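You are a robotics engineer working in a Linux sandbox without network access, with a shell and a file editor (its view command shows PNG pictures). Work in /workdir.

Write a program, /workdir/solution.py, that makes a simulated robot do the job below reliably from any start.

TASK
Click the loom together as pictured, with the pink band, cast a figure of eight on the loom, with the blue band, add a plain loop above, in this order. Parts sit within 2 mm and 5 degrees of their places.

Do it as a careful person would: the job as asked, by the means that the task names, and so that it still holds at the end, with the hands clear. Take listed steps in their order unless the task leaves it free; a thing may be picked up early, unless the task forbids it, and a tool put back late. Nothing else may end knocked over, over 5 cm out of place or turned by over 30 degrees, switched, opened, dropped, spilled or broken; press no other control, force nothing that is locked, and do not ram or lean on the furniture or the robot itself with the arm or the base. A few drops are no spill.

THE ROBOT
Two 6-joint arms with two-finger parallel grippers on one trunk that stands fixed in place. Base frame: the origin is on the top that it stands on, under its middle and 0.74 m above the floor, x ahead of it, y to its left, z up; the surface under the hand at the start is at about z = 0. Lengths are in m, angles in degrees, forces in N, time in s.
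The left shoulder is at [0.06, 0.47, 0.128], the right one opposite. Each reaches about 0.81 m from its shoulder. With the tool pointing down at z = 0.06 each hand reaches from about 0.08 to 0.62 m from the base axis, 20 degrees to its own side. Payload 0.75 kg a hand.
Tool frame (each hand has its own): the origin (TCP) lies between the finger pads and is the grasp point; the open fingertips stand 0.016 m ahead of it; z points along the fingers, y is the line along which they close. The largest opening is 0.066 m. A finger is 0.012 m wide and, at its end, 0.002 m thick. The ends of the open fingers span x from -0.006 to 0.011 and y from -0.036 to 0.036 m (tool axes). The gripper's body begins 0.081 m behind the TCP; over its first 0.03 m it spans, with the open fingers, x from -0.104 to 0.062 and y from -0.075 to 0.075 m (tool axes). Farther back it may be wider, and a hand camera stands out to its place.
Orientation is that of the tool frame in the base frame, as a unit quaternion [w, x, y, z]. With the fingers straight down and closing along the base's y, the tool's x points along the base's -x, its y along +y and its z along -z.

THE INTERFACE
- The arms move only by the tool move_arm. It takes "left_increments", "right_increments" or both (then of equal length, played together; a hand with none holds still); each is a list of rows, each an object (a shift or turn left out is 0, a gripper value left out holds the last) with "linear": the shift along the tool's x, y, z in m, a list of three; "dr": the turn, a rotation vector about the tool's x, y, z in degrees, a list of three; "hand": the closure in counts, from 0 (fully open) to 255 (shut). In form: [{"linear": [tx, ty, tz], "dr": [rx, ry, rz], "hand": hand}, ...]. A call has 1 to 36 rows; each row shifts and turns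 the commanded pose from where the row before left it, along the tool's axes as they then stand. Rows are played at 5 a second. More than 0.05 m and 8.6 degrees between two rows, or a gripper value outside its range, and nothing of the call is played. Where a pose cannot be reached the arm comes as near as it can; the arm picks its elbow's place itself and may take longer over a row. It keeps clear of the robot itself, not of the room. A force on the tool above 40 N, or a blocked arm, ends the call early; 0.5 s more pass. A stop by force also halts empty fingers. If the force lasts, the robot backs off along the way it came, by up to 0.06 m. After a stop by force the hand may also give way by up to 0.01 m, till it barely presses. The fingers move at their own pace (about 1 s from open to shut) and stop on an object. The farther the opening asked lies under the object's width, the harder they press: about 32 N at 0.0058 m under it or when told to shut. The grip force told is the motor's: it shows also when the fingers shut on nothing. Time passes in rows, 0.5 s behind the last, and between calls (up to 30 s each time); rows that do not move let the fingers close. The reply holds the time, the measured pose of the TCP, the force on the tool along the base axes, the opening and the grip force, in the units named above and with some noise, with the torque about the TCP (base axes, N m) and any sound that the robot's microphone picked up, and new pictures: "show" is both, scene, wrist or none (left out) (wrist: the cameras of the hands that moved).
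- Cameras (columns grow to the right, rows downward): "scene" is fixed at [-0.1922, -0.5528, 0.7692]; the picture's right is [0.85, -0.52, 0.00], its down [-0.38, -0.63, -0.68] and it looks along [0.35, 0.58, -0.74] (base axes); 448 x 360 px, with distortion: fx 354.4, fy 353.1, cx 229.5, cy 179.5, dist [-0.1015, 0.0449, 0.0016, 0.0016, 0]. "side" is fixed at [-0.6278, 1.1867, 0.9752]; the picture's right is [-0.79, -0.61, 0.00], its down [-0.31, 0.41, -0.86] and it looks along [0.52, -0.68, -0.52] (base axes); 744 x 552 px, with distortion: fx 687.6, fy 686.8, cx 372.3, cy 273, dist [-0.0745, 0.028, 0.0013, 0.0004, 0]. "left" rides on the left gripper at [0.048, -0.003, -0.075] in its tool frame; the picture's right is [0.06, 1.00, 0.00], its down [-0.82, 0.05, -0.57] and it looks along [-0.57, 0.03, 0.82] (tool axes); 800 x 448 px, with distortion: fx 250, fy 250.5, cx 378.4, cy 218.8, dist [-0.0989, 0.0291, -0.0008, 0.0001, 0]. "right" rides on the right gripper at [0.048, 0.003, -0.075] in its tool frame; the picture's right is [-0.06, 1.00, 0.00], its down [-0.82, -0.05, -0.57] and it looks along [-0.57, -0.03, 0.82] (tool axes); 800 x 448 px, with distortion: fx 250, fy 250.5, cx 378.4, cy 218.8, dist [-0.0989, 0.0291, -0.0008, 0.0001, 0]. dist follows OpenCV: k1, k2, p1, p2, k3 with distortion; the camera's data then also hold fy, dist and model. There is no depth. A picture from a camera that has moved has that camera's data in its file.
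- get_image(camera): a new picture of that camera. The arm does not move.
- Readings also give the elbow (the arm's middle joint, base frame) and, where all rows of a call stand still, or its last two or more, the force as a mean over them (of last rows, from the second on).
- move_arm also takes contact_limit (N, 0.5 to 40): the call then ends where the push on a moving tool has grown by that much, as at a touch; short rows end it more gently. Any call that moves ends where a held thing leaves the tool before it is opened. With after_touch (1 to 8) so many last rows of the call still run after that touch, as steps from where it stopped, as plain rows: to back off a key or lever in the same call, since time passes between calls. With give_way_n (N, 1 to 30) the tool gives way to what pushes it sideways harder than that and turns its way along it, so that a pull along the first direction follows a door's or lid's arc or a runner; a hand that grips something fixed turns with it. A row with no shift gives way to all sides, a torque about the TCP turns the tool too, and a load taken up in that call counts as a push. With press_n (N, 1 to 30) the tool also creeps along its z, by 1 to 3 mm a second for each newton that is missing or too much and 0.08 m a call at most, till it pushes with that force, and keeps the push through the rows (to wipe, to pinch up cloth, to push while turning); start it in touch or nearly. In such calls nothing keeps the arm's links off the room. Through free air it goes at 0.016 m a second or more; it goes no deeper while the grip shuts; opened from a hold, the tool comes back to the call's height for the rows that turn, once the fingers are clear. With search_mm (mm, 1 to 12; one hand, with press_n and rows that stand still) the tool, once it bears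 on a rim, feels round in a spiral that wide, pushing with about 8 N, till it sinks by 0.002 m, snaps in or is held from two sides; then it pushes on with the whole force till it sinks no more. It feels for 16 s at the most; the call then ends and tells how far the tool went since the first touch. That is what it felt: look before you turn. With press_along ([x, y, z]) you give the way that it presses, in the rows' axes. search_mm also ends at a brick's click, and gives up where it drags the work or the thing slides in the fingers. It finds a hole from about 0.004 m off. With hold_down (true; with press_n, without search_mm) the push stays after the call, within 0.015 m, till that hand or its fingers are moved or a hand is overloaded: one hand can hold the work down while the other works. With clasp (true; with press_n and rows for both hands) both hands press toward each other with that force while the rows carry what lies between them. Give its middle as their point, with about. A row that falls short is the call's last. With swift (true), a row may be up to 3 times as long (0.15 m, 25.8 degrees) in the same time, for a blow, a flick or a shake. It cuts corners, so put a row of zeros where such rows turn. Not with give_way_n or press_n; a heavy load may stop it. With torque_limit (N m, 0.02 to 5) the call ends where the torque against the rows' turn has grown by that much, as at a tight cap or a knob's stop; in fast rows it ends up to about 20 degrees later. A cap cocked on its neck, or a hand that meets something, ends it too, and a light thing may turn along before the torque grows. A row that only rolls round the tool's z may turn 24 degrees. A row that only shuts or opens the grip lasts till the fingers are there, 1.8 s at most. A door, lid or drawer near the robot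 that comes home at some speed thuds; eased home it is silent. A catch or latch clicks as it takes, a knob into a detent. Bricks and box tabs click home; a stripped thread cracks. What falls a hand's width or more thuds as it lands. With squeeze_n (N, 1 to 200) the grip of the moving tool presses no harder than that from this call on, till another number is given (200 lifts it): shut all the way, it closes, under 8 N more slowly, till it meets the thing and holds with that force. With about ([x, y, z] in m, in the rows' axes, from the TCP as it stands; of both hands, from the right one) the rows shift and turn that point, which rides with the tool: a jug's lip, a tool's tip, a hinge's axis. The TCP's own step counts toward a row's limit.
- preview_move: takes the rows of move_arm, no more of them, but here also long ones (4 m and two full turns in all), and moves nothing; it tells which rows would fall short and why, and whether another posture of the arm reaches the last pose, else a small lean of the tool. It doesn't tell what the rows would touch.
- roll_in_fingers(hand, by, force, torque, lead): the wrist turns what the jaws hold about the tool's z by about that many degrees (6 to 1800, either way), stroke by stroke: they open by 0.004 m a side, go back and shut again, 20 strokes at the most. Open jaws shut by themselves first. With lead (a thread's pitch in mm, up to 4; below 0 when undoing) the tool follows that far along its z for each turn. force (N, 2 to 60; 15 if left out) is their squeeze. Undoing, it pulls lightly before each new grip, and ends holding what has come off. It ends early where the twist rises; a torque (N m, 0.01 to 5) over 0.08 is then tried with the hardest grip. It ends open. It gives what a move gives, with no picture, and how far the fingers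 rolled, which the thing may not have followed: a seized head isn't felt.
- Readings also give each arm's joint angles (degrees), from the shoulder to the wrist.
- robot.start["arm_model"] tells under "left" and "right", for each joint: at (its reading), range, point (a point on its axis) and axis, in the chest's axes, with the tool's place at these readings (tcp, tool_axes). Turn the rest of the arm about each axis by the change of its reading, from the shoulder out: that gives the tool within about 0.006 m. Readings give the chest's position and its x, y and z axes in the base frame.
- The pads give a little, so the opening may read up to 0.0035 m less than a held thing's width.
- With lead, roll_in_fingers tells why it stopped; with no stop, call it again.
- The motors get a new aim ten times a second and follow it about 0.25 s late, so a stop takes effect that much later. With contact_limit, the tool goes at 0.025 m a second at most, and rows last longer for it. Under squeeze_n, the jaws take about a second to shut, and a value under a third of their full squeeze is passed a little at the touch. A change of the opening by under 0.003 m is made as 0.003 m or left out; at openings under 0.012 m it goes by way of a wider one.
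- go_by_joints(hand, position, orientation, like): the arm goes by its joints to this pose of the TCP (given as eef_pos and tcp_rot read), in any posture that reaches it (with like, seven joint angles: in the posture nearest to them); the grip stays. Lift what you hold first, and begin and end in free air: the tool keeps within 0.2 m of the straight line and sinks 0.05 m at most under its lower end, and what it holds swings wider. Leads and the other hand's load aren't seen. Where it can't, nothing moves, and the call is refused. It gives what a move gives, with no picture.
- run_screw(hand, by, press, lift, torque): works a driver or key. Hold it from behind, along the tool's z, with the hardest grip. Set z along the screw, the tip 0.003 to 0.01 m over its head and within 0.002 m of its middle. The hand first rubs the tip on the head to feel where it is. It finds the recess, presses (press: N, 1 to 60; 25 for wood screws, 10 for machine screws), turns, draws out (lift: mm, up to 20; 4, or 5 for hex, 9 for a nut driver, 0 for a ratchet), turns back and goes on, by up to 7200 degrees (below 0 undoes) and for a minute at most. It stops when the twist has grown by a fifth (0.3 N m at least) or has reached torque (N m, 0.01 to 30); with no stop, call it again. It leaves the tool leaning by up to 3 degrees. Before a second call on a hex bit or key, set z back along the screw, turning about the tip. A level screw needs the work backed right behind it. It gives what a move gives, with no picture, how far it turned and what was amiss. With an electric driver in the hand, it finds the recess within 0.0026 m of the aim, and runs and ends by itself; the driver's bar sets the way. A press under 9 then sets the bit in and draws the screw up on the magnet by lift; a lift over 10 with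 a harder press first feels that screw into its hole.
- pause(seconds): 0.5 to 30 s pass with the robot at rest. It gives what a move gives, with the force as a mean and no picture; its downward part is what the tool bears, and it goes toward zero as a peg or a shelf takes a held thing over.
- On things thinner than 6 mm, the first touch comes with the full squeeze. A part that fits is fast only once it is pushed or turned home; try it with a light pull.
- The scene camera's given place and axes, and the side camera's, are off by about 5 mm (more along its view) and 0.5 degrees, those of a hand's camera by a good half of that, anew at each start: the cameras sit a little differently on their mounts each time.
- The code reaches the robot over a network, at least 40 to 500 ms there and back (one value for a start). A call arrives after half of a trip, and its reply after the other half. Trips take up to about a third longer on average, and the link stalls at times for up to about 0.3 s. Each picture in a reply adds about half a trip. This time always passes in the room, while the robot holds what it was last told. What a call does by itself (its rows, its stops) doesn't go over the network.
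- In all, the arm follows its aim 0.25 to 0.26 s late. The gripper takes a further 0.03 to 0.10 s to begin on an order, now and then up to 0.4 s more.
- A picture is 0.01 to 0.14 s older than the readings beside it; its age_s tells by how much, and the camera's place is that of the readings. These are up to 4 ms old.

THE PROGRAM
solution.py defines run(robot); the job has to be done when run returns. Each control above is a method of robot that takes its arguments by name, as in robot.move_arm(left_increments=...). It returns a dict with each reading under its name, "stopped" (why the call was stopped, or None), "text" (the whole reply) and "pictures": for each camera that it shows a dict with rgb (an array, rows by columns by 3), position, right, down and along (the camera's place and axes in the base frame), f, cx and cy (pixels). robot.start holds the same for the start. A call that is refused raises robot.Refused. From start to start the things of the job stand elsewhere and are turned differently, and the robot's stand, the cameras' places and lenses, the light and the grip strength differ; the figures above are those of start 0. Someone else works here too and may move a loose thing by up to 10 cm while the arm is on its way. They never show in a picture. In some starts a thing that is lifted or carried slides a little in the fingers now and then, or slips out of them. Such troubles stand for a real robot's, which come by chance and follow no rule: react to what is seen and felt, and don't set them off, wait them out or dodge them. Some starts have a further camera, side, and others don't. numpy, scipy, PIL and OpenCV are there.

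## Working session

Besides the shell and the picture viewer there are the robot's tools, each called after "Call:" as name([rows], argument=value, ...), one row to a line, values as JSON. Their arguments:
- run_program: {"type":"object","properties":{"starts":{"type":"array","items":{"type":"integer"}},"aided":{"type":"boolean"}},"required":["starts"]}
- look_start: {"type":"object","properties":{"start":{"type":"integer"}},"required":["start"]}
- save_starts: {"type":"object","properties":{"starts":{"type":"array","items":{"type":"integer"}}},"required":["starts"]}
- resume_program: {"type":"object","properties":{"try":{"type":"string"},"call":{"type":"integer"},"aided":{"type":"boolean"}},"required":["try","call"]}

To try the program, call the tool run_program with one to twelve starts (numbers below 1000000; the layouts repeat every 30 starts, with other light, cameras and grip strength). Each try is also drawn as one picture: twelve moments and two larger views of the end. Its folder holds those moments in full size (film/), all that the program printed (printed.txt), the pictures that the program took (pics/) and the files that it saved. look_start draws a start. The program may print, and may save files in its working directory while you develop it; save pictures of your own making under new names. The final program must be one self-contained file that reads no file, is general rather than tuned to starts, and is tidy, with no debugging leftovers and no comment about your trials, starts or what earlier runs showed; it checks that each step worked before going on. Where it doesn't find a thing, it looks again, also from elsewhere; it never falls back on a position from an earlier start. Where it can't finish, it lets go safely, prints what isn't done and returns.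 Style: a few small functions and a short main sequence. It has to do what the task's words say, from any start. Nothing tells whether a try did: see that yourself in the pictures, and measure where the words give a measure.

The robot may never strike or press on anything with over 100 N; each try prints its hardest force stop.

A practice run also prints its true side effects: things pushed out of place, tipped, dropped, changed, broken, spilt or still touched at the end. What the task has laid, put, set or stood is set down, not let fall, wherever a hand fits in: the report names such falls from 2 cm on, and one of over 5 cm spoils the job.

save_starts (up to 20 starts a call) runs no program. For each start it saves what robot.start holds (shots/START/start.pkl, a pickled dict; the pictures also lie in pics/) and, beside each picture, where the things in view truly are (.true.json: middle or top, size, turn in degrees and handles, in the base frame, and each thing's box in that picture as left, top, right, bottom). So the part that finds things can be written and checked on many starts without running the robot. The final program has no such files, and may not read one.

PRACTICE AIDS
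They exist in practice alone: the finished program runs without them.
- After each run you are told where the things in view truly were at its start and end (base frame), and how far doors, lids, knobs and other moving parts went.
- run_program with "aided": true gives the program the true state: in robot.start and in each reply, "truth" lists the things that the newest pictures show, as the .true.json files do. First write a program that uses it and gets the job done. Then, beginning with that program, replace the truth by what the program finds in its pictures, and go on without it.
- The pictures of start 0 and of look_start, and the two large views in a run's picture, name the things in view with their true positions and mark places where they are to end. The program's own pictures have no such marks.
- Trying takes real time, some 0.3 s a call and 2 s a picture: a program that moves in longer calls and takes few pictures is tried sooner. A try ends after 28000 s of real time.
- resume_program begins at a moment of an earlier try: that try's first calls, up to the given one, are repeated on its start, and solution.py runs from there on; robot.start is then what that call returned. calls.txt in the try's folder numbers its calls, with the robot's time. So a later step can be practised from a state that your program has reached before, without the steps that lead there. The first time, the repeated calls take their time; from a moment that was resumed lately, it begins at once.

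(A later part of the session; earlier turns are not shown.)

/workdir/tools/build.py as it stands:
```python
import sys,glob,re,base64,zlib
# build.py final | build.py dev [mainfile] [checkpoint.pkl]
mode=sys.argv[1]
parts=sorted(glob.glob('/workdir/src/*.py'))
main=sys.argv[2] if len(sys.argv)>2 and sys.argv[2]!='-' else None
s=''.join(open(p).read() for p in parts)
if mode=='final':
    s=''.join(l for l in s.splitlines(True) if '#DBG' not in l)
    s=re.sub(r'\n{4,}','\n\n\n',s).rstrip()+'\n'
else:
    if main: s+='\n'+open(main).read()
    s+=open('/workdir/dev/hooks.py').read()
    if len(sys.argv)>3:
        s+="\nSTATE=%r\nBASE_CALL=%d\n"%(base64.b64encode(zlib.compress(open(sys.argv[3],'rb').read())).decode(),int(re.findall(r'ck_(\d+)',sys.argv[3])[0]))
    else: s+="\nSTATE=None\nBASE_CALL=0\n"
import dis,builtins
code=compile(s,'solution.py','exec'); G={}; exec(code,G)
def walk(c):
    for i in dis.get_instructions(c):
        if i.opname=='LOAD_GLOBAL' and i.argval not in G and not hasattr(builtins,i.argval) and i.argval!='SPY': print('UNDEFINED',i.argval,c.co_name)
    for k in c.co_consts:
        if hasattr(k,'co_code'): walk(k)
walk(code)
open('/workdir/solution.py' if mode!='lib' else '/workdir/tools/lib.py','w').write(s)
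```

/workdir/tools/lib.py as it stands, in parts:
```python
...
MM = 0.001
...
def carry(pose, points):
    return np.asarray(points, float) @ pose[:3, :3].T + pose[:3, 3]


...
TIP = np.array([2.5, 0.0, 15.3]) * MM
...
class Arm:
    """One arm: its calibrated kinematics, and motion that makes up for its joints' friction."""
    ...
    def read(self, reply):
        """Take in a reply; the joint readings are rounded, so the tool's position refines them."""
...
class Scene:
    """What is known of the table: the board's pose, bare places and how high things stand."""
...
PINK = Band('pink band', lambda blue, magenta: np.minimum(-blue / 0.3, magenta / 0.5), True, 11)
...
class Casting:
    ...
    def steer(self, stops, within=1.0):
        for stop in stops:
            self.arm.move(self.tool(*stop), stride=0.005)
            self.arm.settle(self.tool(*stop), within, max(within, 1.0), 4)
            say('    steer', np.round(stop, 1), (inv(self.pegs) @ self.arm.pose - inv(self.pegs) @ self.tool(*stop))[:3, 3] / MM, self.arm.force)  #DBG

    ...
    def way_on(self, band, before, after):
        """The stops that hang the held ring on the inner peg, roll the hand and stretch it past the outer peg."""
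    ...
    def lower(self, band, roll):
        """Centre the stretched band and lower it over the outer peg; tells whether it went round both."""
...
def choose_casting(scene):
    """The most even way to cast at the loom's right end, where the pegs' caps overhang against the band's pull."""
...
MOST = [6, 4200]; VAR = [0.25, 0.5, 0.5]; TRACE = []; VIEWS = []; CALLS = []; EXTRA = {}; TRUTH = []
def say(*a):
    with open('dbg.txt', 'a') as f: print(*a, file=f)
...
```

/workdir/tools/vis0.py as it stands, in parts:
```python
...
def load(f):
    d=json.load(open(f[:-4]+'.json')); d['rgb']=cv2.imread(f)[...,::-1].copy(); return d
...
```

View /workdir/v/a.png

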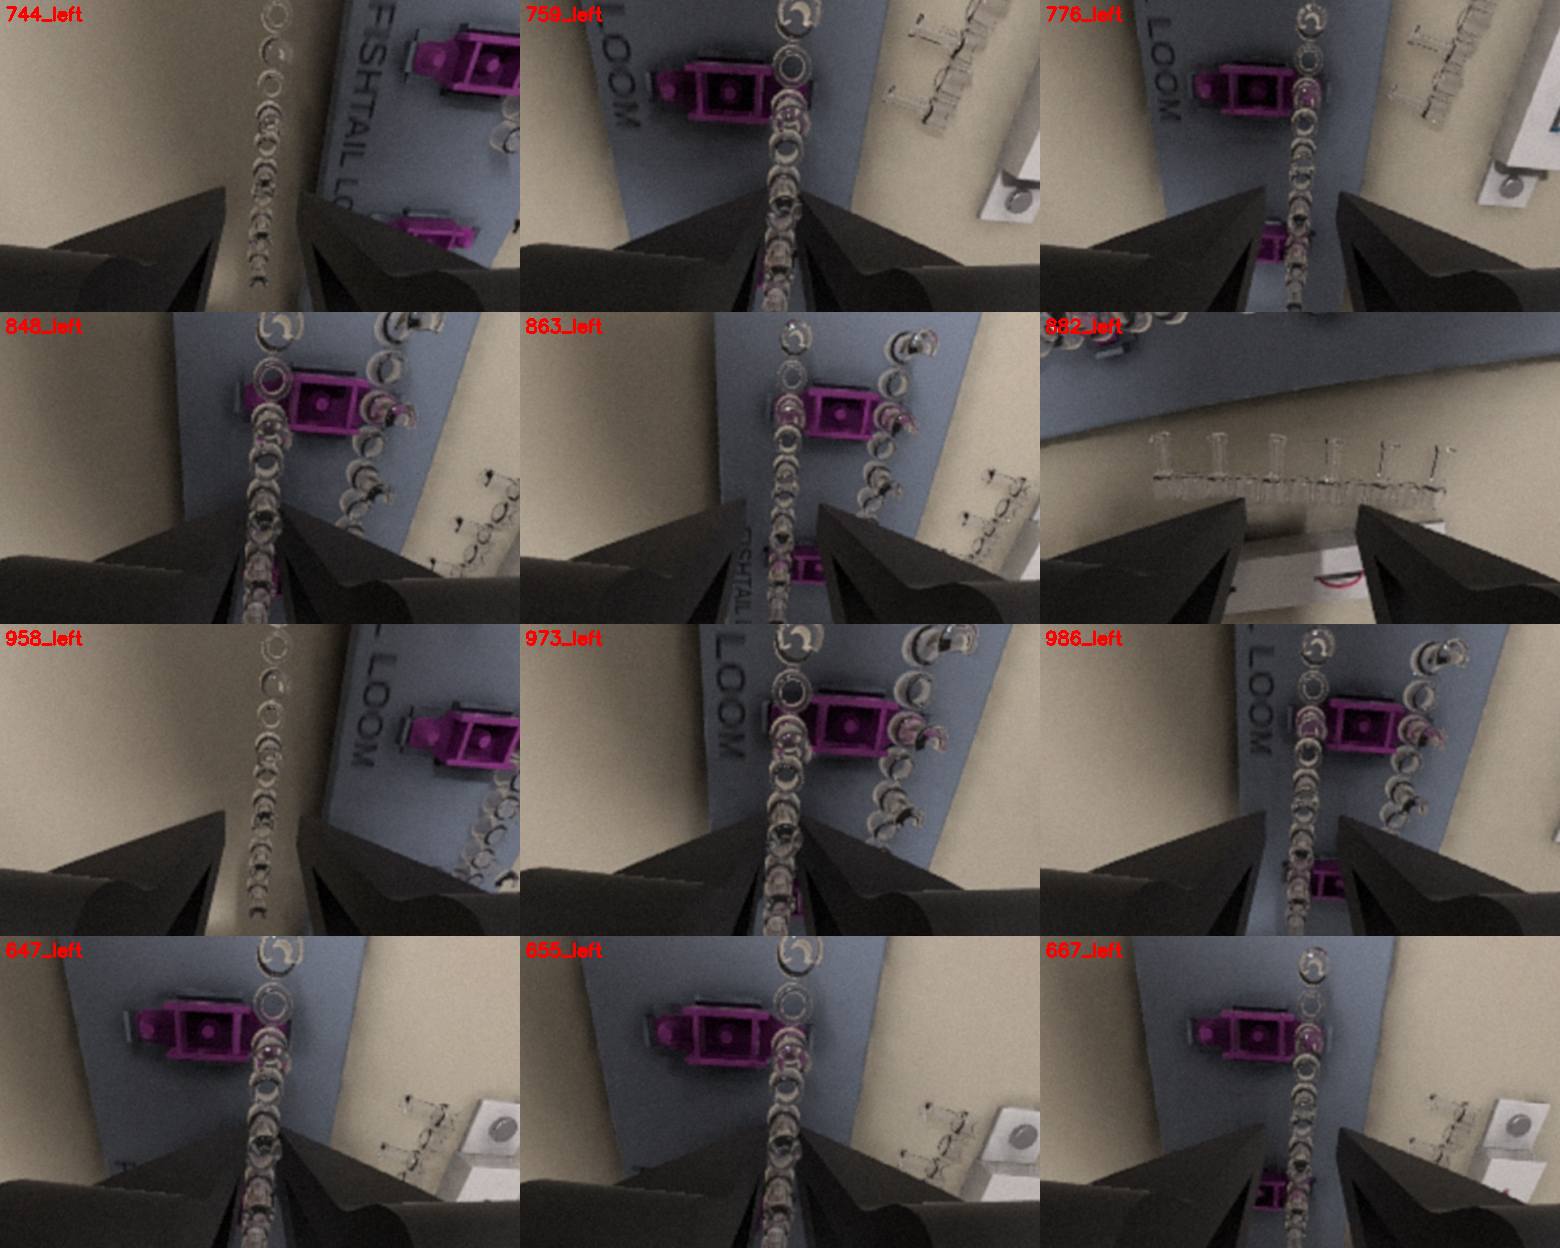

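```bash
cd /workdir; cp solution.py /workdir/dev/final_056.py; python tools/build.py dev -; wc -l solution.py
```

```text
1926 solution.py
```

Call:
run_program(starts=[100,101], aided=true)

```text
start 100: the program ran to its end; ended at 1780 s after 1309 calls; force stops 0; side effects: none; picture: runs/057_start100/film.png
truly, at the start (base frame, m): cross piece middle [0.296, -0.178, 0.005], turned -109.0 degrees; cross piece middle [0.391, -0.088, 0.005], turned 1.0 degrees; cross piece middle [0.207, -0.291, 0.005], turned -25.0 degrees; cross piece middle [0.41, -0.022, 0.005], turned 135.0 degrees; peg bar middle [0.164, 0.223, 0.004], turned -75.0 degrees; peg bar middle [0.354, 0.087, 0.004], turned -101.0 degrees; peg bar middle [0.334, 0.334, 0.004], turned -118.0 degrees; peg bar middle [0.245, 0.333, 0.004], turned 69.0 degrees; loom board middle [0.285, 0.07, 0.009], turned -90.0 degrees; cast-on chart middle [0.549, -0.15, 0.089], turned -90.0 degrees; leaflet middle [0.547, 0.279, 0.133], turned -79.0 degrees
truly, at the end (base frame, m): cross piece middle [0.285, 0.16, 0.019], turned -90.0 degrees; cross piece middle [0.285, 0.04, 0.019], turned 90.0 degrees; cross piece middle [0.285, 0.1, 0.019], turned -90.0 degrees; cross piece middle [0.285, -0.02, 0.019], turned 90.0 degrees; peg bar middle [0.302, 0.13, 0.026], turned -90.0 degrees; peg bar middle [0.268, 0.01, 0.026], turned -90.0 degrees; peg bar middle [0.302, 0.01, 0.026], turned -90.0 degrees; peg bar middle [0.268, 0.13, 0.026], turned -90.0 degrees; pink band middle [0.301, -0.031, 0.024]; loom board middle [0.285, 0.07, 0.009], turned -90.0 degrees; blue band middle [0.302, -0.03, 0.03]; leaflet middle [0.547, 0.279, 0.133], turned -79.0 degrees; notebook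 middle [0.585, -0.49, 0.007], turned -82.0 degrees
TROUBLE 260 a cross piece was not where it had been w=0.0660
TROUBLE 812 the left arm was stopped (stopped in row 6 (left hand): the held thing left the tool; the commanded pose is now the measured one) w=0.0156
TROUBLE 1038 a peg bar was missed w=0.0220
cpu 113 calls 1309 t 1779

start 101: the program ran to its end; ended at 1738 s after 1188 calls; force stops 0; side effects: none; picture: runs/057_start101/film.png
truly, at the start (base frame, m): cross piece middle [-0.006, -0.332, 0.005], turned -10.0 degrees; cross piece middle [0.227, -0.297, 0.005], turned -65.0 degrees; cross piece middle [0.278, -0.406, 0.005], turned 163.0 degrees; cross piece middle [0.264, -0.111, 0.005], turned -173.0 degrees; peg bar middle [0.288, 0.112, 0.004], turned 154.0 degrees; peg bar middle [0.04, 0.122, 0.004], turned 10.0 degrees; peg bar middle [0.146, 0.218, 0.004], turned 179.0 degrees; peg bar middle [0.221, 0.324, 0.004], turned -3.0 degrees; loom board middle [0.185, -0.03, 0.009], turned -90.0 degrees; leaflet middle [0.503, 0.145, 0.133], turned -90.0 degrees; cast-on chart middle [0.449, -0.25, 0.089], turned -90.0 degrees
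truly, at the end (base frame, m): cross piece middle [0.185, -0.12, 0.019], turned -90.0 degrees; cross piece middle [0.185, 0.0, 0.019], turned -91.0 degrees; cross piece middle [0.185, 0.06, 0.019], turned 90.0 degrees; cross piece middle [0.185, -0.06, 0.019], turned -90.0 degrees; peg bar middle [0.202, -0.09, 0.026], turned -90.0 degrees; peg bar middle [0.168, -0.09, 0.026], turned 90.0 degrees; peg bar middle [0.202, 0.03, 0.026], turned -90.0 degrees; peg bar middle [0.168, 0.03, 0.026], turned -90.0 degrees; pink band middle [0.202, -0.131, 0.026]; loom board middle [0.185, -0.03, 0.009], turned -90.0 degrees; blue band middle [0.202, -0.13, 0.03]; cast-on chart middle [0.449, -0.25, 0.089], turned -90.0 degrees; notebook middle [0.485, -0.59, 0.007], turned -82.0 degrees; leaflet middle [0.503, 0.145, 0.133], turned -90.0 degrees
TROUBLE 506 a peg bar was missed w=0.0340
TROUBLE 811 a peg bar was not where it had been w=0.0657
TROUBLE 888 a peg bar was missed w=0.0340
TROUBLE 974 a peg bar was not where it had been w=0.0655
cpu 181 calls 1188 t 1738
```

```bash
cd /workdir; grep -v "^    \|push\|^  down\|tweak" runs/057_start101/dbg.txt | sed -n '/before peg bar 1/,/pink band/p' | cut -c1-220
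```

```text
  ck before peg bar 1 329
peg bar 2 left [144.1  206.88] -> [144. 164.] -120.0 tilt 47.0 J3 163.0 378
  located l23 0.553 [-0.21 -0.01 -0.58  0.    0.56  0.01]
  gripped 0.0237 [-2.07  3.12 -0.42 -0.68 -0.54  0.25] [ 0.2   0.03 -0.11]
  in hand l24 0.569 [-0.12 -0.38 -2.61  2.2   1.31 -0.28] 0.0237
  put [-1.25  0.22  1.63 -0.35  0.08  0.3 ] [-1.2  2.3  2.5]
  ck put down 407
peg bar 1 left [143.81 164.33] -> [199.48  29.62] -90.0 tilt 0.0 J3 125.0 409
  located l25 0.315 [-0.71  0.31 -0.01 -0.   -0.01 -0.54]
  gripped 0.0078 [-0.05  0.07  1.15  0.19  0.12  0.16] [-0.04 -1.26  0.78]
  in hand l26 0.304 [ 0.3   0.12 -0.93  0.24  0.16 -0.02] 0.0078
  landed 6 [-0.78  0.02  0.51 -0.17  1.25  0.24] [-1.1  3.7  3.5]
   [call 437 t=645.6] None ['heard: snap']
  seated True l27 0.294 [-0.79  0.09 -1.05 -0.23  0.1   0.09]
  ck before peg bar 2 443
peg bar 2 left [157.8  336.13] -> [256. -28.] 90.0 tilt 42.0 J3 130.0 475
  located l28 0.115 None
  across [('l29', 0.265), ('l30', 0.118)] [array([ 0.74,  0.  , -2.3 ])]
  gripped 0.004 [ 0.1   0.71 -0.62 -0.02  0.17  0.27] [ 0.57 -1.18  2.49]
TROUBLE 506 a peg bar was missed 0.034 [156.17 313.93  42.3 ] 
  ck trouble 506
 search [array([0.16, 0.34])]
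  recognise ['l33', 'l34'] [[0.29, 0.21], [0.14, 0.2], [0.06, 0.07], [0.11, 0.11], [0.21, 0.06]] []
  hint [222. 328.] -4 (array([222.26, 327.46,   4.08]), -3, array([ 0.  ,  1.  , -0.03]))
  ck put down 527
peg bar 2 left [281.56 104.33] -> [256. -28.] 90.0 tilt 42.0 J3 116.0 555
  located l35 0.15 [-0.07  0.   -1.7  -0.    0.59  0.  ]
  gripped 0.0241 [ 0.32 -0.56 -0.8   0.03  0.21  0.11] [-0.3   0.   -0.06]
  in hand l36 0.221 [ 0.89 -0.45 -0.63  1.26  0.14  0.18] 0.0241
  put [-1.26  0.55 -1.41 -0.22  0.09  0.14] [-1.1  3.   4.2]
  ck put down 582
peg bar 1 right [255.7  -27.46] -> [199.67 -90.38] -90.0 tilt 0.0 J3 83.0 588
  located r29 0.258 [-0.28 -0.72 -0.01  0.   -0.01 -1.22]
  gripped 0.0078 [ 0.47  0.01 -0.47 -0.2   0.29 -0.09] [-0.9  -2.05 -0.18]
  in hand r30 0.328 [-0.39 -0.16 -2.34  0.4  -0.14  0.46] 0.0078
  landed 9 [-0.05 -0.1  -0.16 -0.3  -0.78  0.04] [-0.4  0.3  3.6]
   [call 618 t=872.2] None ['heard: snap']
  seated True r31 0.327 [-0.08  0.09 -1.61 -0.34 -0.28  0.06]
  ck before peg bar 3 623
peg bar 2 left [222.82 338.94] -> [208. 148.] -30.0 tilt 47.0 J3 123.0 648
  located l37 0.6 [-0.02 -0.   -2.04  0.   -0.07  0.  ]
  gripped 0.0241 [ 0.18 -0.22 -0.75  0.17  0.51 -0.03] [-0.13  0.35  0.37]
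  in hand l38 0.604 [-0.02 -1.53 -1.45 -0.29  0.76  0.36] 0.0241
  put [-0.66  0.23  1.74 -0.22  0.08  0.06] [-0.8  0.7  5.2]
  ck put down 674
peg bar 1 left [207.43 147.44] -> [166.08  29.57] -90.0 tilt 0.0 J3 116.0 687
  located l39 0.253 [-0.99  0.07 -0.   -0.01  0.01 -0.86]
  gripped 0.0078 [-1.03  0.68  0.89 -0.19  0.    0.15] [ 0.63 -0.89  1.44]
  in hand l40 0.298 [ 0.39 -0.07 -0.95 -0.01  0.14 -0.2 ] 0.0078
  landed 6 [-1.31 -0.27  0.58 -0.1   0.77 -0.08] [0.1 1.4 1.1]
  in hand l41 0.306 [ 0.33  0.13 -0.92 -0.21 -0.71 -0.16] 0.0078
  landed 9 [-1.3  -0.36  0.58 -0.15  0.71 -0.03] [0.3 0.1 1.8]
  in hand l42 0.315 [ 0.34  0.14 -0.8  -0.05 -0.68 -0.2 ] 0.0078
  landed 7 [-0.92 -0.24  1.49 -0.2   0.39  0.19] [-1.3  0.1  4.3]
   [call 734 t=995.0] None ['heard: snap']
  seated True l43 0.291 [-0.82 -0.06 -0.98  0.01 -0.2  -0.09]
  ck before peg bar 4 740
peg bar 3 left [ 35.53 132.38] -> [100.5 -60. ] 90.0 tilt 0.0 J3 116.0 755
  located l44 0.296 [-0.16  0.   -1.04  0.01  0.39 -0.  ]
  gripped 0.0239 [ 0.74 -0.03  0.41 -0.29  0.51 -0.42] [ 0.09 -1.94  0.11]
  in hand l45 0.217 [ 0.47 -1.94 -0.76 -1.51  0.84  0.12] 0.0237
  put [ 0.41 -0.08  1.61 -0.57  0.04 -0.29] [ 0.5 -0.1  5.8]
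  ck put down 783
   [call 786 t=1062.0] None ['heard: thud']
peg bar 2 right [100.03 -60.07] -> [ 112. -124.] 90.0 tilt 42.0 J3 98.0 797
  located r32 -0.006 None
  across [('r33', 0.001), ('r34', 0.001)] []
TROUBLE 811 a peg bar was not where it had been 0.0657 [  75.82 -112.63  108.01] 
  ck trouble 811
 search [array([ 0.1 , -0.06])]
  recognise ['r37', 'r38'] [[0.08, 0.07], [0.09, 0.06], [0.04, 0.0], [0.12, 0.08], [0.13, 0.07]] [0.08, 0.06, 0.08, 0.03, 0.11, 0.06, 0.06]
  hint [148. -38.] 92 None
 search [array([0.2, 0. ])]
  recognise ['l48', 'l49'] [[0.36, 0.14], [0.16, 0.03], [0.23, 0.06], [0.18, 0.15], [0.18, 0.15]] []
  hint [260.  48.] -120 (array([263.69,  49.1 ,   4.19]), -122, array([-0.  ,  1.  , -0.03]))
  ck put down 857
peg bar 3 left [273.39  42.94] -> [100.5 -60. ] 90.0 tilt 0.0 J3 88.0 871
  located l50 0.274 [ 0.75  0.    1.58 -0.   -1.72  0.  ]
  gripped 0.0328 [-0.46  0.59 -6.17 -0.03 -0.18  0.12] [ 0.37 -1.49  1.11]
TROUBLE 888 a peg bar was missed 0.034 [261.42  52.17  49.6 ] 
  ck trouble 888
 search [array([0.27, 0.04])]
  recognise ['l53', 'l54'] [[0.43, 0.16], [0.17, 0.07], [0.26, 0.1], [0.19, 0.12], [0.19, 0.15]] []
  hint [258.  50.] -124 (array([263.93,  49.79,   4.28]), -125, array([-0.  ,  1.  , -0.03]))
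  ck put down 909
peg bar 2 left [273.28  43.12] -> [ 96. -60.] -90.0 tilt 47.0 J3 126.0 924
  located l55 0.273 [ 0.32  0.   -0.51 -0.01  0.8  -0.  ]
  gripped 0.0235 [-2.66 -0.96 -1.66  0.07  0.31  0.01] [-0.11 -0.55  0.59]
  in hand l56 0.27 [-0.14  1.87 -0.07 -0.45 -3.46  1.21] 0.0235
  put [ 0.51  0.4  -0.44 -0.19  0.5  -0.38] [-1.5  7.3  4.5]
  ck put down 953
peg bar 1 right [ 95.95 -59.64] -> [166.27 -90.43] -90.0 tilt 0.0 J3 102.0 959
  located r39 0.04 None
  across [('r40', 0.075), ('r41', 0.016)] []
TROUBLE 974 a peg bar was not where it had been 0.0655 [192.78 -56.16  76.82] 
  ck trouble 974
 search [array([ 0.1 , -0.06])]
  recognise ['r44', 'r45'] [[0.27, 0.23], [0.15, 0.08], [0.15, 0.03], [0.03, 0.1], [0.16, 0.15]] [0.23, 0.07, 0.04, 0.17, 0.03, 0.2, 0.19]
  hint [108. -56.] 88 (array([108.73, -59.79,   4.07]), 88, array([ 0.  ,  1.  , -0.03]))
  ck put down 996
peg bar 2 right [ 97.24 -59.44] -> [ 112. -124.] -90.0 tilt 42.0 J3 99.0 1010
  located r46 0.208 [ 0.11  0.   -0.7  -0.   -0.38 -0.  ]
  gripped 0.0237 [ 1.85 -0.04 -0.47 -0.3   0.23  0.31] [1.04 0.79 1.08]
  in hand r47 0.135 None 0.0237
  in hand r47 0.113 None 0.0237
  put [ 0.4   0.13  0.02  0.21 -0.29 -0.37] [-0.4 -2.6  6. ]
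  ck put down 1037
peg bar 1 right [ 111.76 -123.87] -> [166.27 -90.43] -90.0 tilt 0.0 J3 117.0 1039
  located r48 0.3 [ 0.5   1.27 -0.   -0.   -0.01  0.54]
  gripped 0.008 [ 0.92 -0.68  0.01 -0.16  0.44 -0.05] [-0.03  1.84  0.68]
  in hand r49 0.304 [-0.12 -0.11 -1.42  0.42 -0.18 -0.13] 0.008
  landed 6 [ 0.42 -0.23  1.85 -0.08 -1.46 -0.77] [ 0.2 -0.9  4.1]
   [call 1062 t=1534.5] None ['heard: snap']
  seated True r50 0.294 [-0.06  0.01 -1.52  0.52 -0.55 -0.29]
  ck before the pink figure of eight 1067
pink band right 15 -180 [ 16.7 -90. ]
```

```bash
cd /workdir; sed -n '/^pink band/,/^blue band/p' runs/057_start100/dbg.txt | cut -c1-160; ls runs | cut -c1-3 | uniq -c | tail -15 | tr '\n' ' '
```

```text
pink band right 15 -180 [ 16.7 -90. ]
  ring r27 0.97 [ 1.71 24.8   0.  ]
  ring r28 1.17 [-1.25  0.    0.  ]
  down 5 [-0.12  0.83  1.  ] [-0.27  0.15 -0.06] [-0.4 -3.8  6.2]
  tweak 252 [-0.03 -0.87 -0.62]
  ck band in hand 1201
    steer [ 3  0 30  0] [-0.39  0.72 -0.08] [ 2.5  2.6 -2.4]
    steer [ 3  0 14  0] [-0.14 -0.   -0.1 ] [0.6 0.8 1.3]
  tweak 126 [-0.02  0.05 -0.32]
    sides l75 pink band -2 9 1.0 [-8.8  8.4]
    steer [1.  0.2 3.  0. ] [-0.57  0.09  0.03] [-1.9 -1.6 -2.1]
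    steer [10.   0.1  3.   0. ] [ 0.16  0.81 -0.09] [2.5 2.6 0.9]
    steer [18.  0.  4.  0.] [-0.08 -0.39 -0.06] [1.6 1.7 0.2]
    steer [18.   0.   4.   0.3] [ 0.41 -0.1   0.08] [ 0.4  0.4 -0.5]
    steer [18.   0.   4.   0.7] [-0.53 -0.89  1.14] [2.  2.2 0.2]
    steer [18.  0.  4.  1.] [ 0.12 -0.73 -0.72] [-1.7 -1.7  0.6]
    steer [27.   0.   3.5  1. ] [-0.36  0.5  -1.03] [ 2.1  5.5 -1.3]
    sides l76 pink band 20 2 0.99 [-5.   6.6]
    sides l76 pink band 3.5 -3 0.99 [-3.   2.6]
    sides l76 pink band 20 2 0.99 [-5.   6.6]
    steer [27.  -0.2  2.5  1. ] [-0.23 -0.34  0.45] [0.1 1.2 0. ]
    steer [27.  -0.2 -1.   1. ] [-0.24  0.35  0.19] [-0.9  1.7  1.1]
    steer [27.  -0.2 -3.   1. ] [ 0.42 -0.21 -0.56] [ 2.5  2.6 -1.3]
    steer [27.  -2.9 -3.5  1. ] [ 0.18  0.78 -0.18] [ 3.3  5.6 -2.1]
    steer [27.   1.7 -5.   1. ] [0.5  0.5  0.14] [-1.   1.2  0.5]
    steer [27.  -0.6 -8.5  1. ] [-0.52  0.    0.5 ] [1.3 3.  0.6]
    steer [ 27.   -0.6 -11.    1. ] [ 0.17 -0.39 -0.01] [-1.9 -1.7  1.4]
    sides l77 pink band 17 -8.8 1.0 [-5.   4.6]
    hooked l77 pink band -8.8 [-3.  -1.8 -1.4 -2.2 -3.  -3.8] [2.6 1.4 0.8 1.6 2.6 3.4]
    steer [ 37   0 -11   1] [-0.69 -0.5  -1.19] [ 1.6  5.3 -2.5]
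    sides l78 pink band 31 -11 1.0 [-0.2  5. ]
    steer [ 31 -13 -11   1] [ 0.71  0.43 -0.61] [ 0.6  0.9 -0.9]
    steer [ 37   0 -11   1] [ 1.16 -0.83 -0.22] [-4.  -2.9  1.1]
    sides l79 pink band 31 -11 0.0 None
    steer [40  0 20  1] [ 0.63 -0.69 -1.78] [ 0.4  0.5 -3. ]
    hooked l80 pink band -8.8 [-3.  -2.  -1.6 -2.4 -3.2 -4. ] [2.2 1.  0.4 1.2 2.  3. ]
    sides l80 pink band 17 -8.8 1.0 [-4.2  3.6]
  ck before the blue loop 1244
blue band right 15 -180 [ 16.7 -90. ]
      1 043       1 044       1 045      10 046      10 047       1 048       8 049       1 050       7 051       1 052       1 053       1 054      10 055       1 056       2 057 
```

```bash
cd /workdir; python tools/build.py lib >/dev/null; cat > tools/clr.py <<'E'
from common import *
import sys
rows=[]
for d in sorted(sum([glob.glob('runs/%s_*'%b) for b in sys.argv[1:]],[])):
    try: log=pickle.load(open(d+'/log.pkl','rb'))
    except Exception: continue
    if 'A' not in log['extra']: continue
    pegs=log['extra']['A']
    rv=[v for v in log['views'] if v['name'][0]=='r']
    out=[]
    for n,(k,kw,o) in enumerate(log['calls']):
        if k!='move_arm' or 'right_increments' not in kw: continue
        nxt=[v for v in rv if v['call']<=n+1]
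        if not nxt: continue
        a=Arm.__new__(Arm); a.__dict__.update(rv[-1]['arm']); a.read(o)
        if a.width>0.003: continue
        p=inv(pegs)@a.pose; tip=carry(p,TIP)/MM
        if not(-3<tip[0]<26 and abs(tip[1])<6 and -3<tip[2]<8 and p[2,2]>-0.85): continue
        out.append((n+1,*tip,*(pegs[:3,:3].T@a.force)))
    out=np.array(out)
    if len(out):
        i=out[:,3].argmin(); j=norm(out[:,4:],axis=1).argmax()
        print(d[5:],len(out),'low',out[i,1:].round(1),'hard',out[j].round(1))
E
python tools/clr.py 047 049 051 054 055 057
```

```text
047_start10 24 low [26.  -1.1 -2.6 -1.6 -0.5 -0.5] hard [1115.    25.1    0.2    4.6   -4.7    2.8   -2.6]
047_start12 35 low [25.9  1.6 -2.7 -1.2  1.4  1.3] hard [949.   24.2  -0.    3.6  -4.4   3.3  -2.7]
047_start14 22 low [25.1 -1.4 -2.8 -1.4  1.8  0.1] hard [854.   16.   -0.1   4.4  -3.7   3.8  -2.7]
047_start15 14 low [10.5 -1.2  2.2 -0.1  0.1 -1.4] hard [1364.    25.4    0.5    4.9   -4.6    1.3   -2.3]
047_start18 33 low [25.1 -0.  -2.9 -2.9  0.5  1.6] hard [807.   24.3   1.4   3.6  -3.5   2.9  -2.5]
047_start2 16 low [25.9  0.9 -1.8 -2.3 -0.4  0.7] hard [1118.    25.4   -0.6    5.2   -4.7    2.9   -2.4]
047_start4 21 low [25.6  1.5 -2.8 -1.1  0.4  1.1] hard [1014.    24.9   -0.5    3.2   -4.4    2.7   -1.4]
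047_start7 20 low [25.6 -1.6 -2.6 -1.2  2.9 -1.2] hard [1025.    24.8    1.     5.5   -4.3    4.4   -2.5]
054_start20 12 low [16.8 -1.   2.6 -3.7  2.  -2. ] hard [1071.    17.4   -1.     4.2   -4.4    1.9   -2.3]
055_start1 24 low [25.7 -0.1 -2.6 -0.3  0.3  1.8] hard [869.   25.6  -0.1   3.9  -3.2   2.5  -2.7]
055_start15 22 low [25.9  1.8 -2.5 -1.1  0.3  0.1] hard [1095.    25.2    0.4    4.7   -5.6    2.4   -1.8]
055_start22 31 low [24.9 -0.9 -2.8 -0.9  0.8  0.2] hard [819.   24.4   1.    3.   -4.3   2.7  -3.3]
055_start23 22 low [25.5  1.3 -2.7 -2.8  1.2 -0.4] hard [939.   23.7   0.2   3.6  -3.6   3.2  -2.1]
055_start24 29 low [24.6 -0.4 -3.  -0.7  0.7  1.6] hard [949.   -1.6  -4.4   2.3   3.4   0.1   5.4]
055_start25 17 low [26.   1.2  2.9 -1.9 -0.1  0.9] hard [880.   25.6   1.5   3.7  -5.3   2.4  -1.6]
055_start26 30 low [25.8 -0.5 -3.  -1.5  0.3 -0.8] hard [967.   25.8   0.7   5.   -5.    2.5  -2.6]
055_start27 11 low [25.8  0.   0.4 -1.1  0.6  1.9] hard [1064.    17.    -0.1    4.3   -4.5    1.8   -2.1]
055_start28 22 low [ 1.2 -0.5  0.9  1.1 -0.6  1.1] hard [947.   17.5   0.9   3.9  -4.9   2.4  -2.7]
055_start29 27 low [25.3  0.4 -3.  -4.2  2.7 -2. ] hard [1109.    25.2   -0.4    4.2   -5.3    1.8   -2.1]
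057_start100 21 low [25.   0.4 -2.4 -1.7  0.8  1.3] hard [1285.    24.5   -0.6    4.1   -5.1    2.6   -2.3]
057_start101 23 low [25.7 -0.1 -2.8 -3.   2.9 -1.6] hard [1104.    25.8    0.4    3.4   -6.3    1.3   -1.4]
```

```bash
cd /workdir; cat > /tmp/m2.py <<'E'
import cv2, numpy as np, sys, json
d='runs/056_start100/pics/'
names=['1022_left','1034_left','1053_left','1239_left']
for n in names: print(json.load(open(d+n+'.json'))['position'])
ims=[cv2.imread(d+n+'.png') for n in names]
g=[np.float32(cv2.cvtColor(i,cv2.COLOR_BGR2GRAY)) for i in ims]
def sh(a,b,box):
    x0,y0,x1,y1=box
    w=np.eye(2,3,dtype=np.float32)
    try:
        cc,w=cv2.findTransformECC(a[y0:y1,x0:x1],b[y0:y1,x0:x1],w,cv2.MOTION_TRANSLATION,(3,100,1e-5),None,3)
    except Exception as e: return None
    return np.round([w[0,2],w[1,2],cc],2)
for nm,box in dict(text=(448,230,470,370),cross2=(378,345,415,380),cross3=(385,228,420,262),cross4=(392,110,425,142),nr_inner=(422,262,452,305),nr_mid=(424,150,455,225),nr_outer=(430,60,462,105),nl=(415,315,448,350),fl=(352,315,376,350)).items():
    print(nm,[sh(g[0],x,box) for x in g[1:]])
out=[cv2.resize(np.clip(i[40:400,310:490]*1.7,0,255).astype(np.uint8),None,fx=2.8,fy=2.8,interpolation=cv2.INTER_CUBIC) for i in ims[:2]]
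df=np.clip(128+3*(g[1]-g[0]),0,255).astype(np.uint8)
out.append(cv2.resize(np.dstack([df]*3)[40:400,310:490],None,fx=2.8,fy=2.8,interpolation=cv2.INTER_CUBIC))
cv2.imwrite('v/a.png',np.hstack(out))
E
python /tmp/m2.py
```

```text
[0.301, 0.025, 0.1468]
[0.3002, 0.0248, 0.1438]
[0.3001, 0.0248, 0.1419]
[0.3, 0.0248, 0.1405]
text [array([-0.3 ,  0.08,  0.95]), array([0.23, 0.49, 0.95]), array([0.98, 0.58, 0.94])]
cross2 [array([-1.25,  2.  ,  0.96]), array([-1.69,  3.49,  0.86]), array([-1.64,  4.39,  0.84])]
cross3 [array([-2.34, -1.22,  0.95]), array([-2.44, -1.27,  0.93]), array([-1.73, -1.31,  0.88])]
cross4 [array([-1.51, -3.44,  0.78]), None, None]
nr_inner [array([-1.25,  0.45,  0.85]), array([-0.89,  1.13,  0.86]), array([-0.58,  1.53,  0.85])]
nr_mid [array([-0.83, -1.96,  0.91]), array([-0.51, -2.81,  0.83]), array([-0.12, -3.53,  0.8 ])]
nr_outer [array([-0.16, -4.57,  0.93]), array([-1.51,  1.61,  0.13]), array([-0.18, -0.63,  0.15])]
nl [array([-0.96,  1.3 ,  0.93]), array([-0.76,  2.37,  0.88]), array([-0.5 ,  3.17,  0.89])]
fl [array([-2.19,  1.38,  0.92]), array([-3.  ,  2.52,  0.92]), array([-3.24,  3.21,  0.89])]
```

View /workdir/v/a.png

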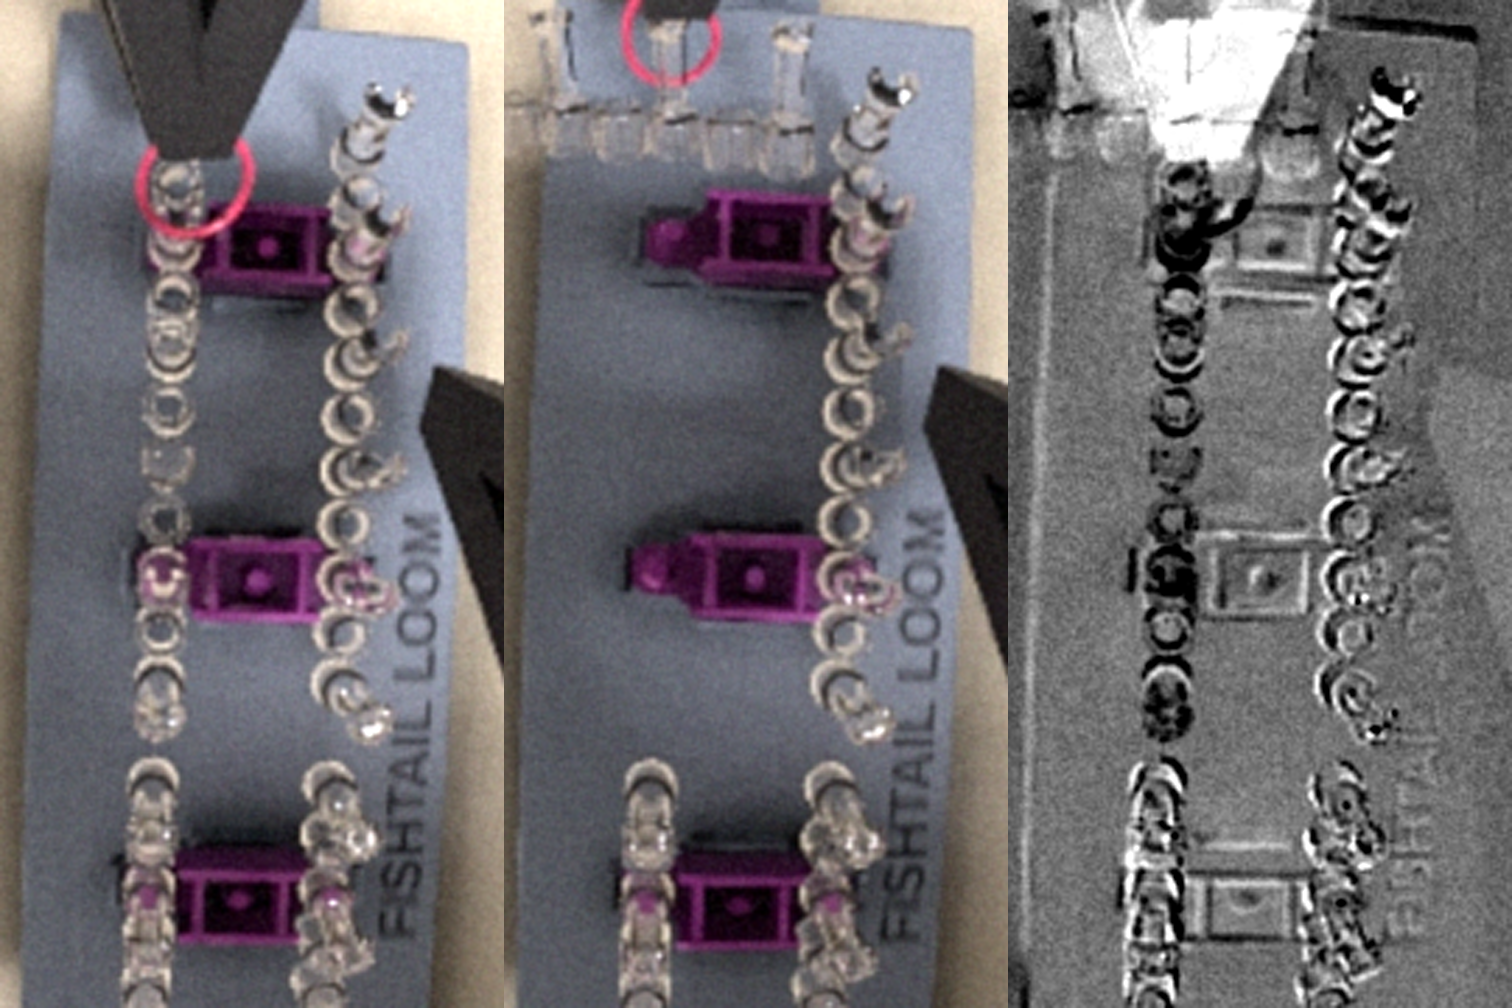

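```bash
cd /workdir; cat tools/build.py; ls dev; grep -l "way_on\|Casting" dev/*.py; cat dev/m20.py | head -30; for d in runs/04[79]_* runs/05[1457]_*; do echo -n "$(grep -c 'pink band -2 9' $d/dbg.txt)/$(grep -c 'blue band -2 9' $d/dbg.txt) "; done
```

```text
import sys,glob,re,base64,zlib
# build.py final | build.py dev [mainfile] [checkpoint.pkl]
mode=sys.argv[1]
parts=sorted(glob.glob('/workdir/src/*.py'))
main=sys.argv[2] if len(sys.argv)>2 and sys.argv[2]!='-' else None
s=''.join(open(p).read() for p in parts)
if mode=='final':
    s=''.join(l for l in s.splitlines(True) if '#DBG' not in l)
    s=re.sub(r'\n{4,}','\n\n\n',s).rstrip()+'\n'
else:
    if main: s+='\n'+open(main).read()
    s+=open('/workdir/dev/hooks.py').read()
    if len(sys.argv)>3:
        s+="\nSTATE=%r\nBASE_CALL=%d\n"%(base64.b64encode(zlib.compress(open(sys.argv[3],'rb').read())).decode(),int(re.findall(r'ck_(\d+)',sys.argv[3])[0]))
    else: s+="\nSTATE=None\nBASE_CALL=0\n"
import dis,builtins
code=compile(s,'solution.py','exec'); G={}; exec(code,G)
def walk(c):
    for i in dis.get_instructions(c):
        if i.opname=='LOAD_GLOBAL' and i.argval not in G and not hasattr(builtins,i.argval) and i.argval!='SPY': print('UNDEFINED',i.argval,c.co_name)
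    for k in c.co_consts:
        if hasattr(k,'co_code'): walk(k)
walk(code)
open('/workdir/solution.py' if mode!='lib' else '/workdir/tools/lib.py','w').write(s)
final_056.py
hooks.py
m1.py
m10.py
m11.py
m12.py
m13.py
m14.py
m15.py
m16.py
m17.py
m18.py
m19.py
m2.py
m20.py
m3.py
m4.py
m5.py
m6.py
m7.py
m8.py
m9.py
dev/final_056.py
dev/m17.py
dev/m18.py
_insert = insert
DROPPED = set()
def insert(scene, arm, part, grip, held, seat):
    MOST[:] = 12, 6500
    k = len(scene.seated); rng = np.random.default_rng(int(abs(scene.board[0, 3]) * 1e7) + k)
    if k in (1, 3, 5, 7) and k not in DROPPED:
        DROPPED.add(k)
        at = shift(*rng.uniform(-1, 1, 2) * 0.014, rng.uniform(0.025, 0.05)) @ seat @ turn('z', rng.uniform(-25, 25)) @ turn('x', rng.uniform(-12, 12))
        scene.travel(arm, at @ inv(held))
        arm.grip(0.03); arm.grip(0)
        raise Trouble('test drop')
    return _insert(scene, arm, part, grip, held, seat)
0/0 1/1 1/2 1/1 1/1 0/0 1/2 1/1 1/1 1/0 0/0 0/0 0/0 0/0 0/0 0/0 0/0 0/0 0/0 0/0 0/0 0/0 0/0 0/0 0/0 1/1 1/1 1/1 1/1 1/1 1/1 1/1 1/1 1/1 1/1 1/1 1/1 1/1 
```

```bash
cd /workdir; cat > dev/m21.py <<'E'
def run(robot):
    MOST[:] = 12, 9000
    scene = Scene(robot); c = choose_casting(scene); band = PINK
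    def path(kind, aside, before, after):
        rolls = np.linspace(before, after, 4)
        head = [(3, aside, 14, before), (1, aside, 3, before), (10, aside / 2, 3.5, before)]
        if kind[0] == 'out':
            return head + [(18, 0, kind[1], before)] + [(25, 0, kind[2], r) for r in rolls] + [(27, 0, 3.5, after)]
        return head + [(18, 0, kind[1], r) for r in rolls] + [(27, 0, 3.5, after)]
    kinds = [('out', 5, 4), ('out', 6, 4), ('out', 7.5, 5), ('mid', 5.5), ('mid', 7)] * 2 + [('mid', 2.5), ('mid', 1.5), ('mid', 0.5)]
    for kind in kinds:
        for before in (0, 1):
            after = 1 - before
            aside = c.way_on(band, before, after)[0][1]
            stops = path(kind, aside, before, after)
            c.steer(stops[1:], 1.2)
            ok = c.lower(band, after)
            bars = [t for t in SPY.truth if 'bar' in str(t.get('name', t))]
            say('RESULT', kind, before, ok, VIEWS[-1].name); print(kind, before, ok, end='; ')
            if ok: c.steer([(27.5, 0, -4, after), (27, 0, 2.5, after)])
            c.steer(stops[::-1], 1.2)
E
python tools/build.py dev dev/m21.py runs/057_start100/ck_1201.pkl
```

```text
(no output)
```

Call:
resume_program(try="057_start100", call=1201, aided=true)

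```text
start 100: the program ran to its end; ended at 3267 s after 974 calls; force stops 0; side effects: none; picture: runs/058_start100/film.png
truly, at the start (base frame, m): cross piece middle [0.296, -0.178, 0.005], turned -109.0 degrees; cross piece middle [0.391, -0.088, 0.005], turned 1.0 degrees; cross piece middle [0.207, -0.291, 0.005], turned -25.0 degrees; cross piece middle [0.41, -0.022, 0.005], turned 135.0 degrees; peg bar middle [0.164, 0.223, 0.004], turned -75.0 degrees; peg bar middle [0.354, 0.087, 0.004], turned -101.0 degrees; peg bar middle [0.334, 0.334, 0.004], turned -118.0 degrees; peg bar middle [0.245, 0.333, 0.004], turned 69.0 degrees; loom board middle [0.285, 0.07, 0.009], turned -90.0 degrees; cast-on chart middle [0.549, -0.15, 0.089], turned -90.0 degrees; leaflet middle [0.547, 0.279, 0.133], turned -79.0 degrees
truly, at the end (base frame, m): cross piece middle [0.285, 0.16, 0.019], turned -90.0 degrees; cross piece middle [0.285, 0.04, 0.019], turned 90.0 degrees; cross piece middle [0.285, 0.1, 0.019], turned -90.0 degrees; cross piece middle [0.285, -0.02, 0.019], turned 90.0 degrees; peg bar middle [0.302, 0.13, 0.026], turned -90.0 degrees; peg bar middle [0.268, 0.01, 0.026], turned -90.0 degrees; peg bar middle [0.302, 0.01, 0.026], turned -90.0 degrees; peg bar middle [0.268, 0.13, 0.026], turned -90.0 degrees; pink band middle [0.302, -0.028, 0.044]; loom board middle [0.285, 0.07, 0.009], turned -90.0 degrees; cast-on chart middle [0.549, -0.15, 0.089], turned -90.0 degrees; leaflet middle [0.547, 0.279, 0.133], turned -79.0 degrees
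('out', 5, 4) 0 False; ('out', 5, 4) 1 False; ('out', 6, 4) 0 False; ('out', 6, 4) 1 False; ('out', 7.5, 5) 0 False; ('out', 7.5, 5) 1 False; ('mid', 5.5) 0 False; ('mid', 5.5) 1 False; ('mid', 7) 0 False; ('mid', 7) 1 False; ('out', 5, 4) 0 False; ('out', 5, 4) 1 False; ('out', 6, 4) 0 False; ('out', 6, 4) 1 True; ('out', 7.5, 5) 0 True; ('out', 7.5, 5) 1 True; ('mid', 5.5) 0 False; ('mid', 5.5) 1 False; ('mid', 7) 0 True; ('mid', 7) 1 False; ('mid', 2.5) 0 True; ('mid', 2.5) 1 True; CRASH Missing('the pink band was not seen in the fingers')
cpu 12 calls 974 t 3267
```

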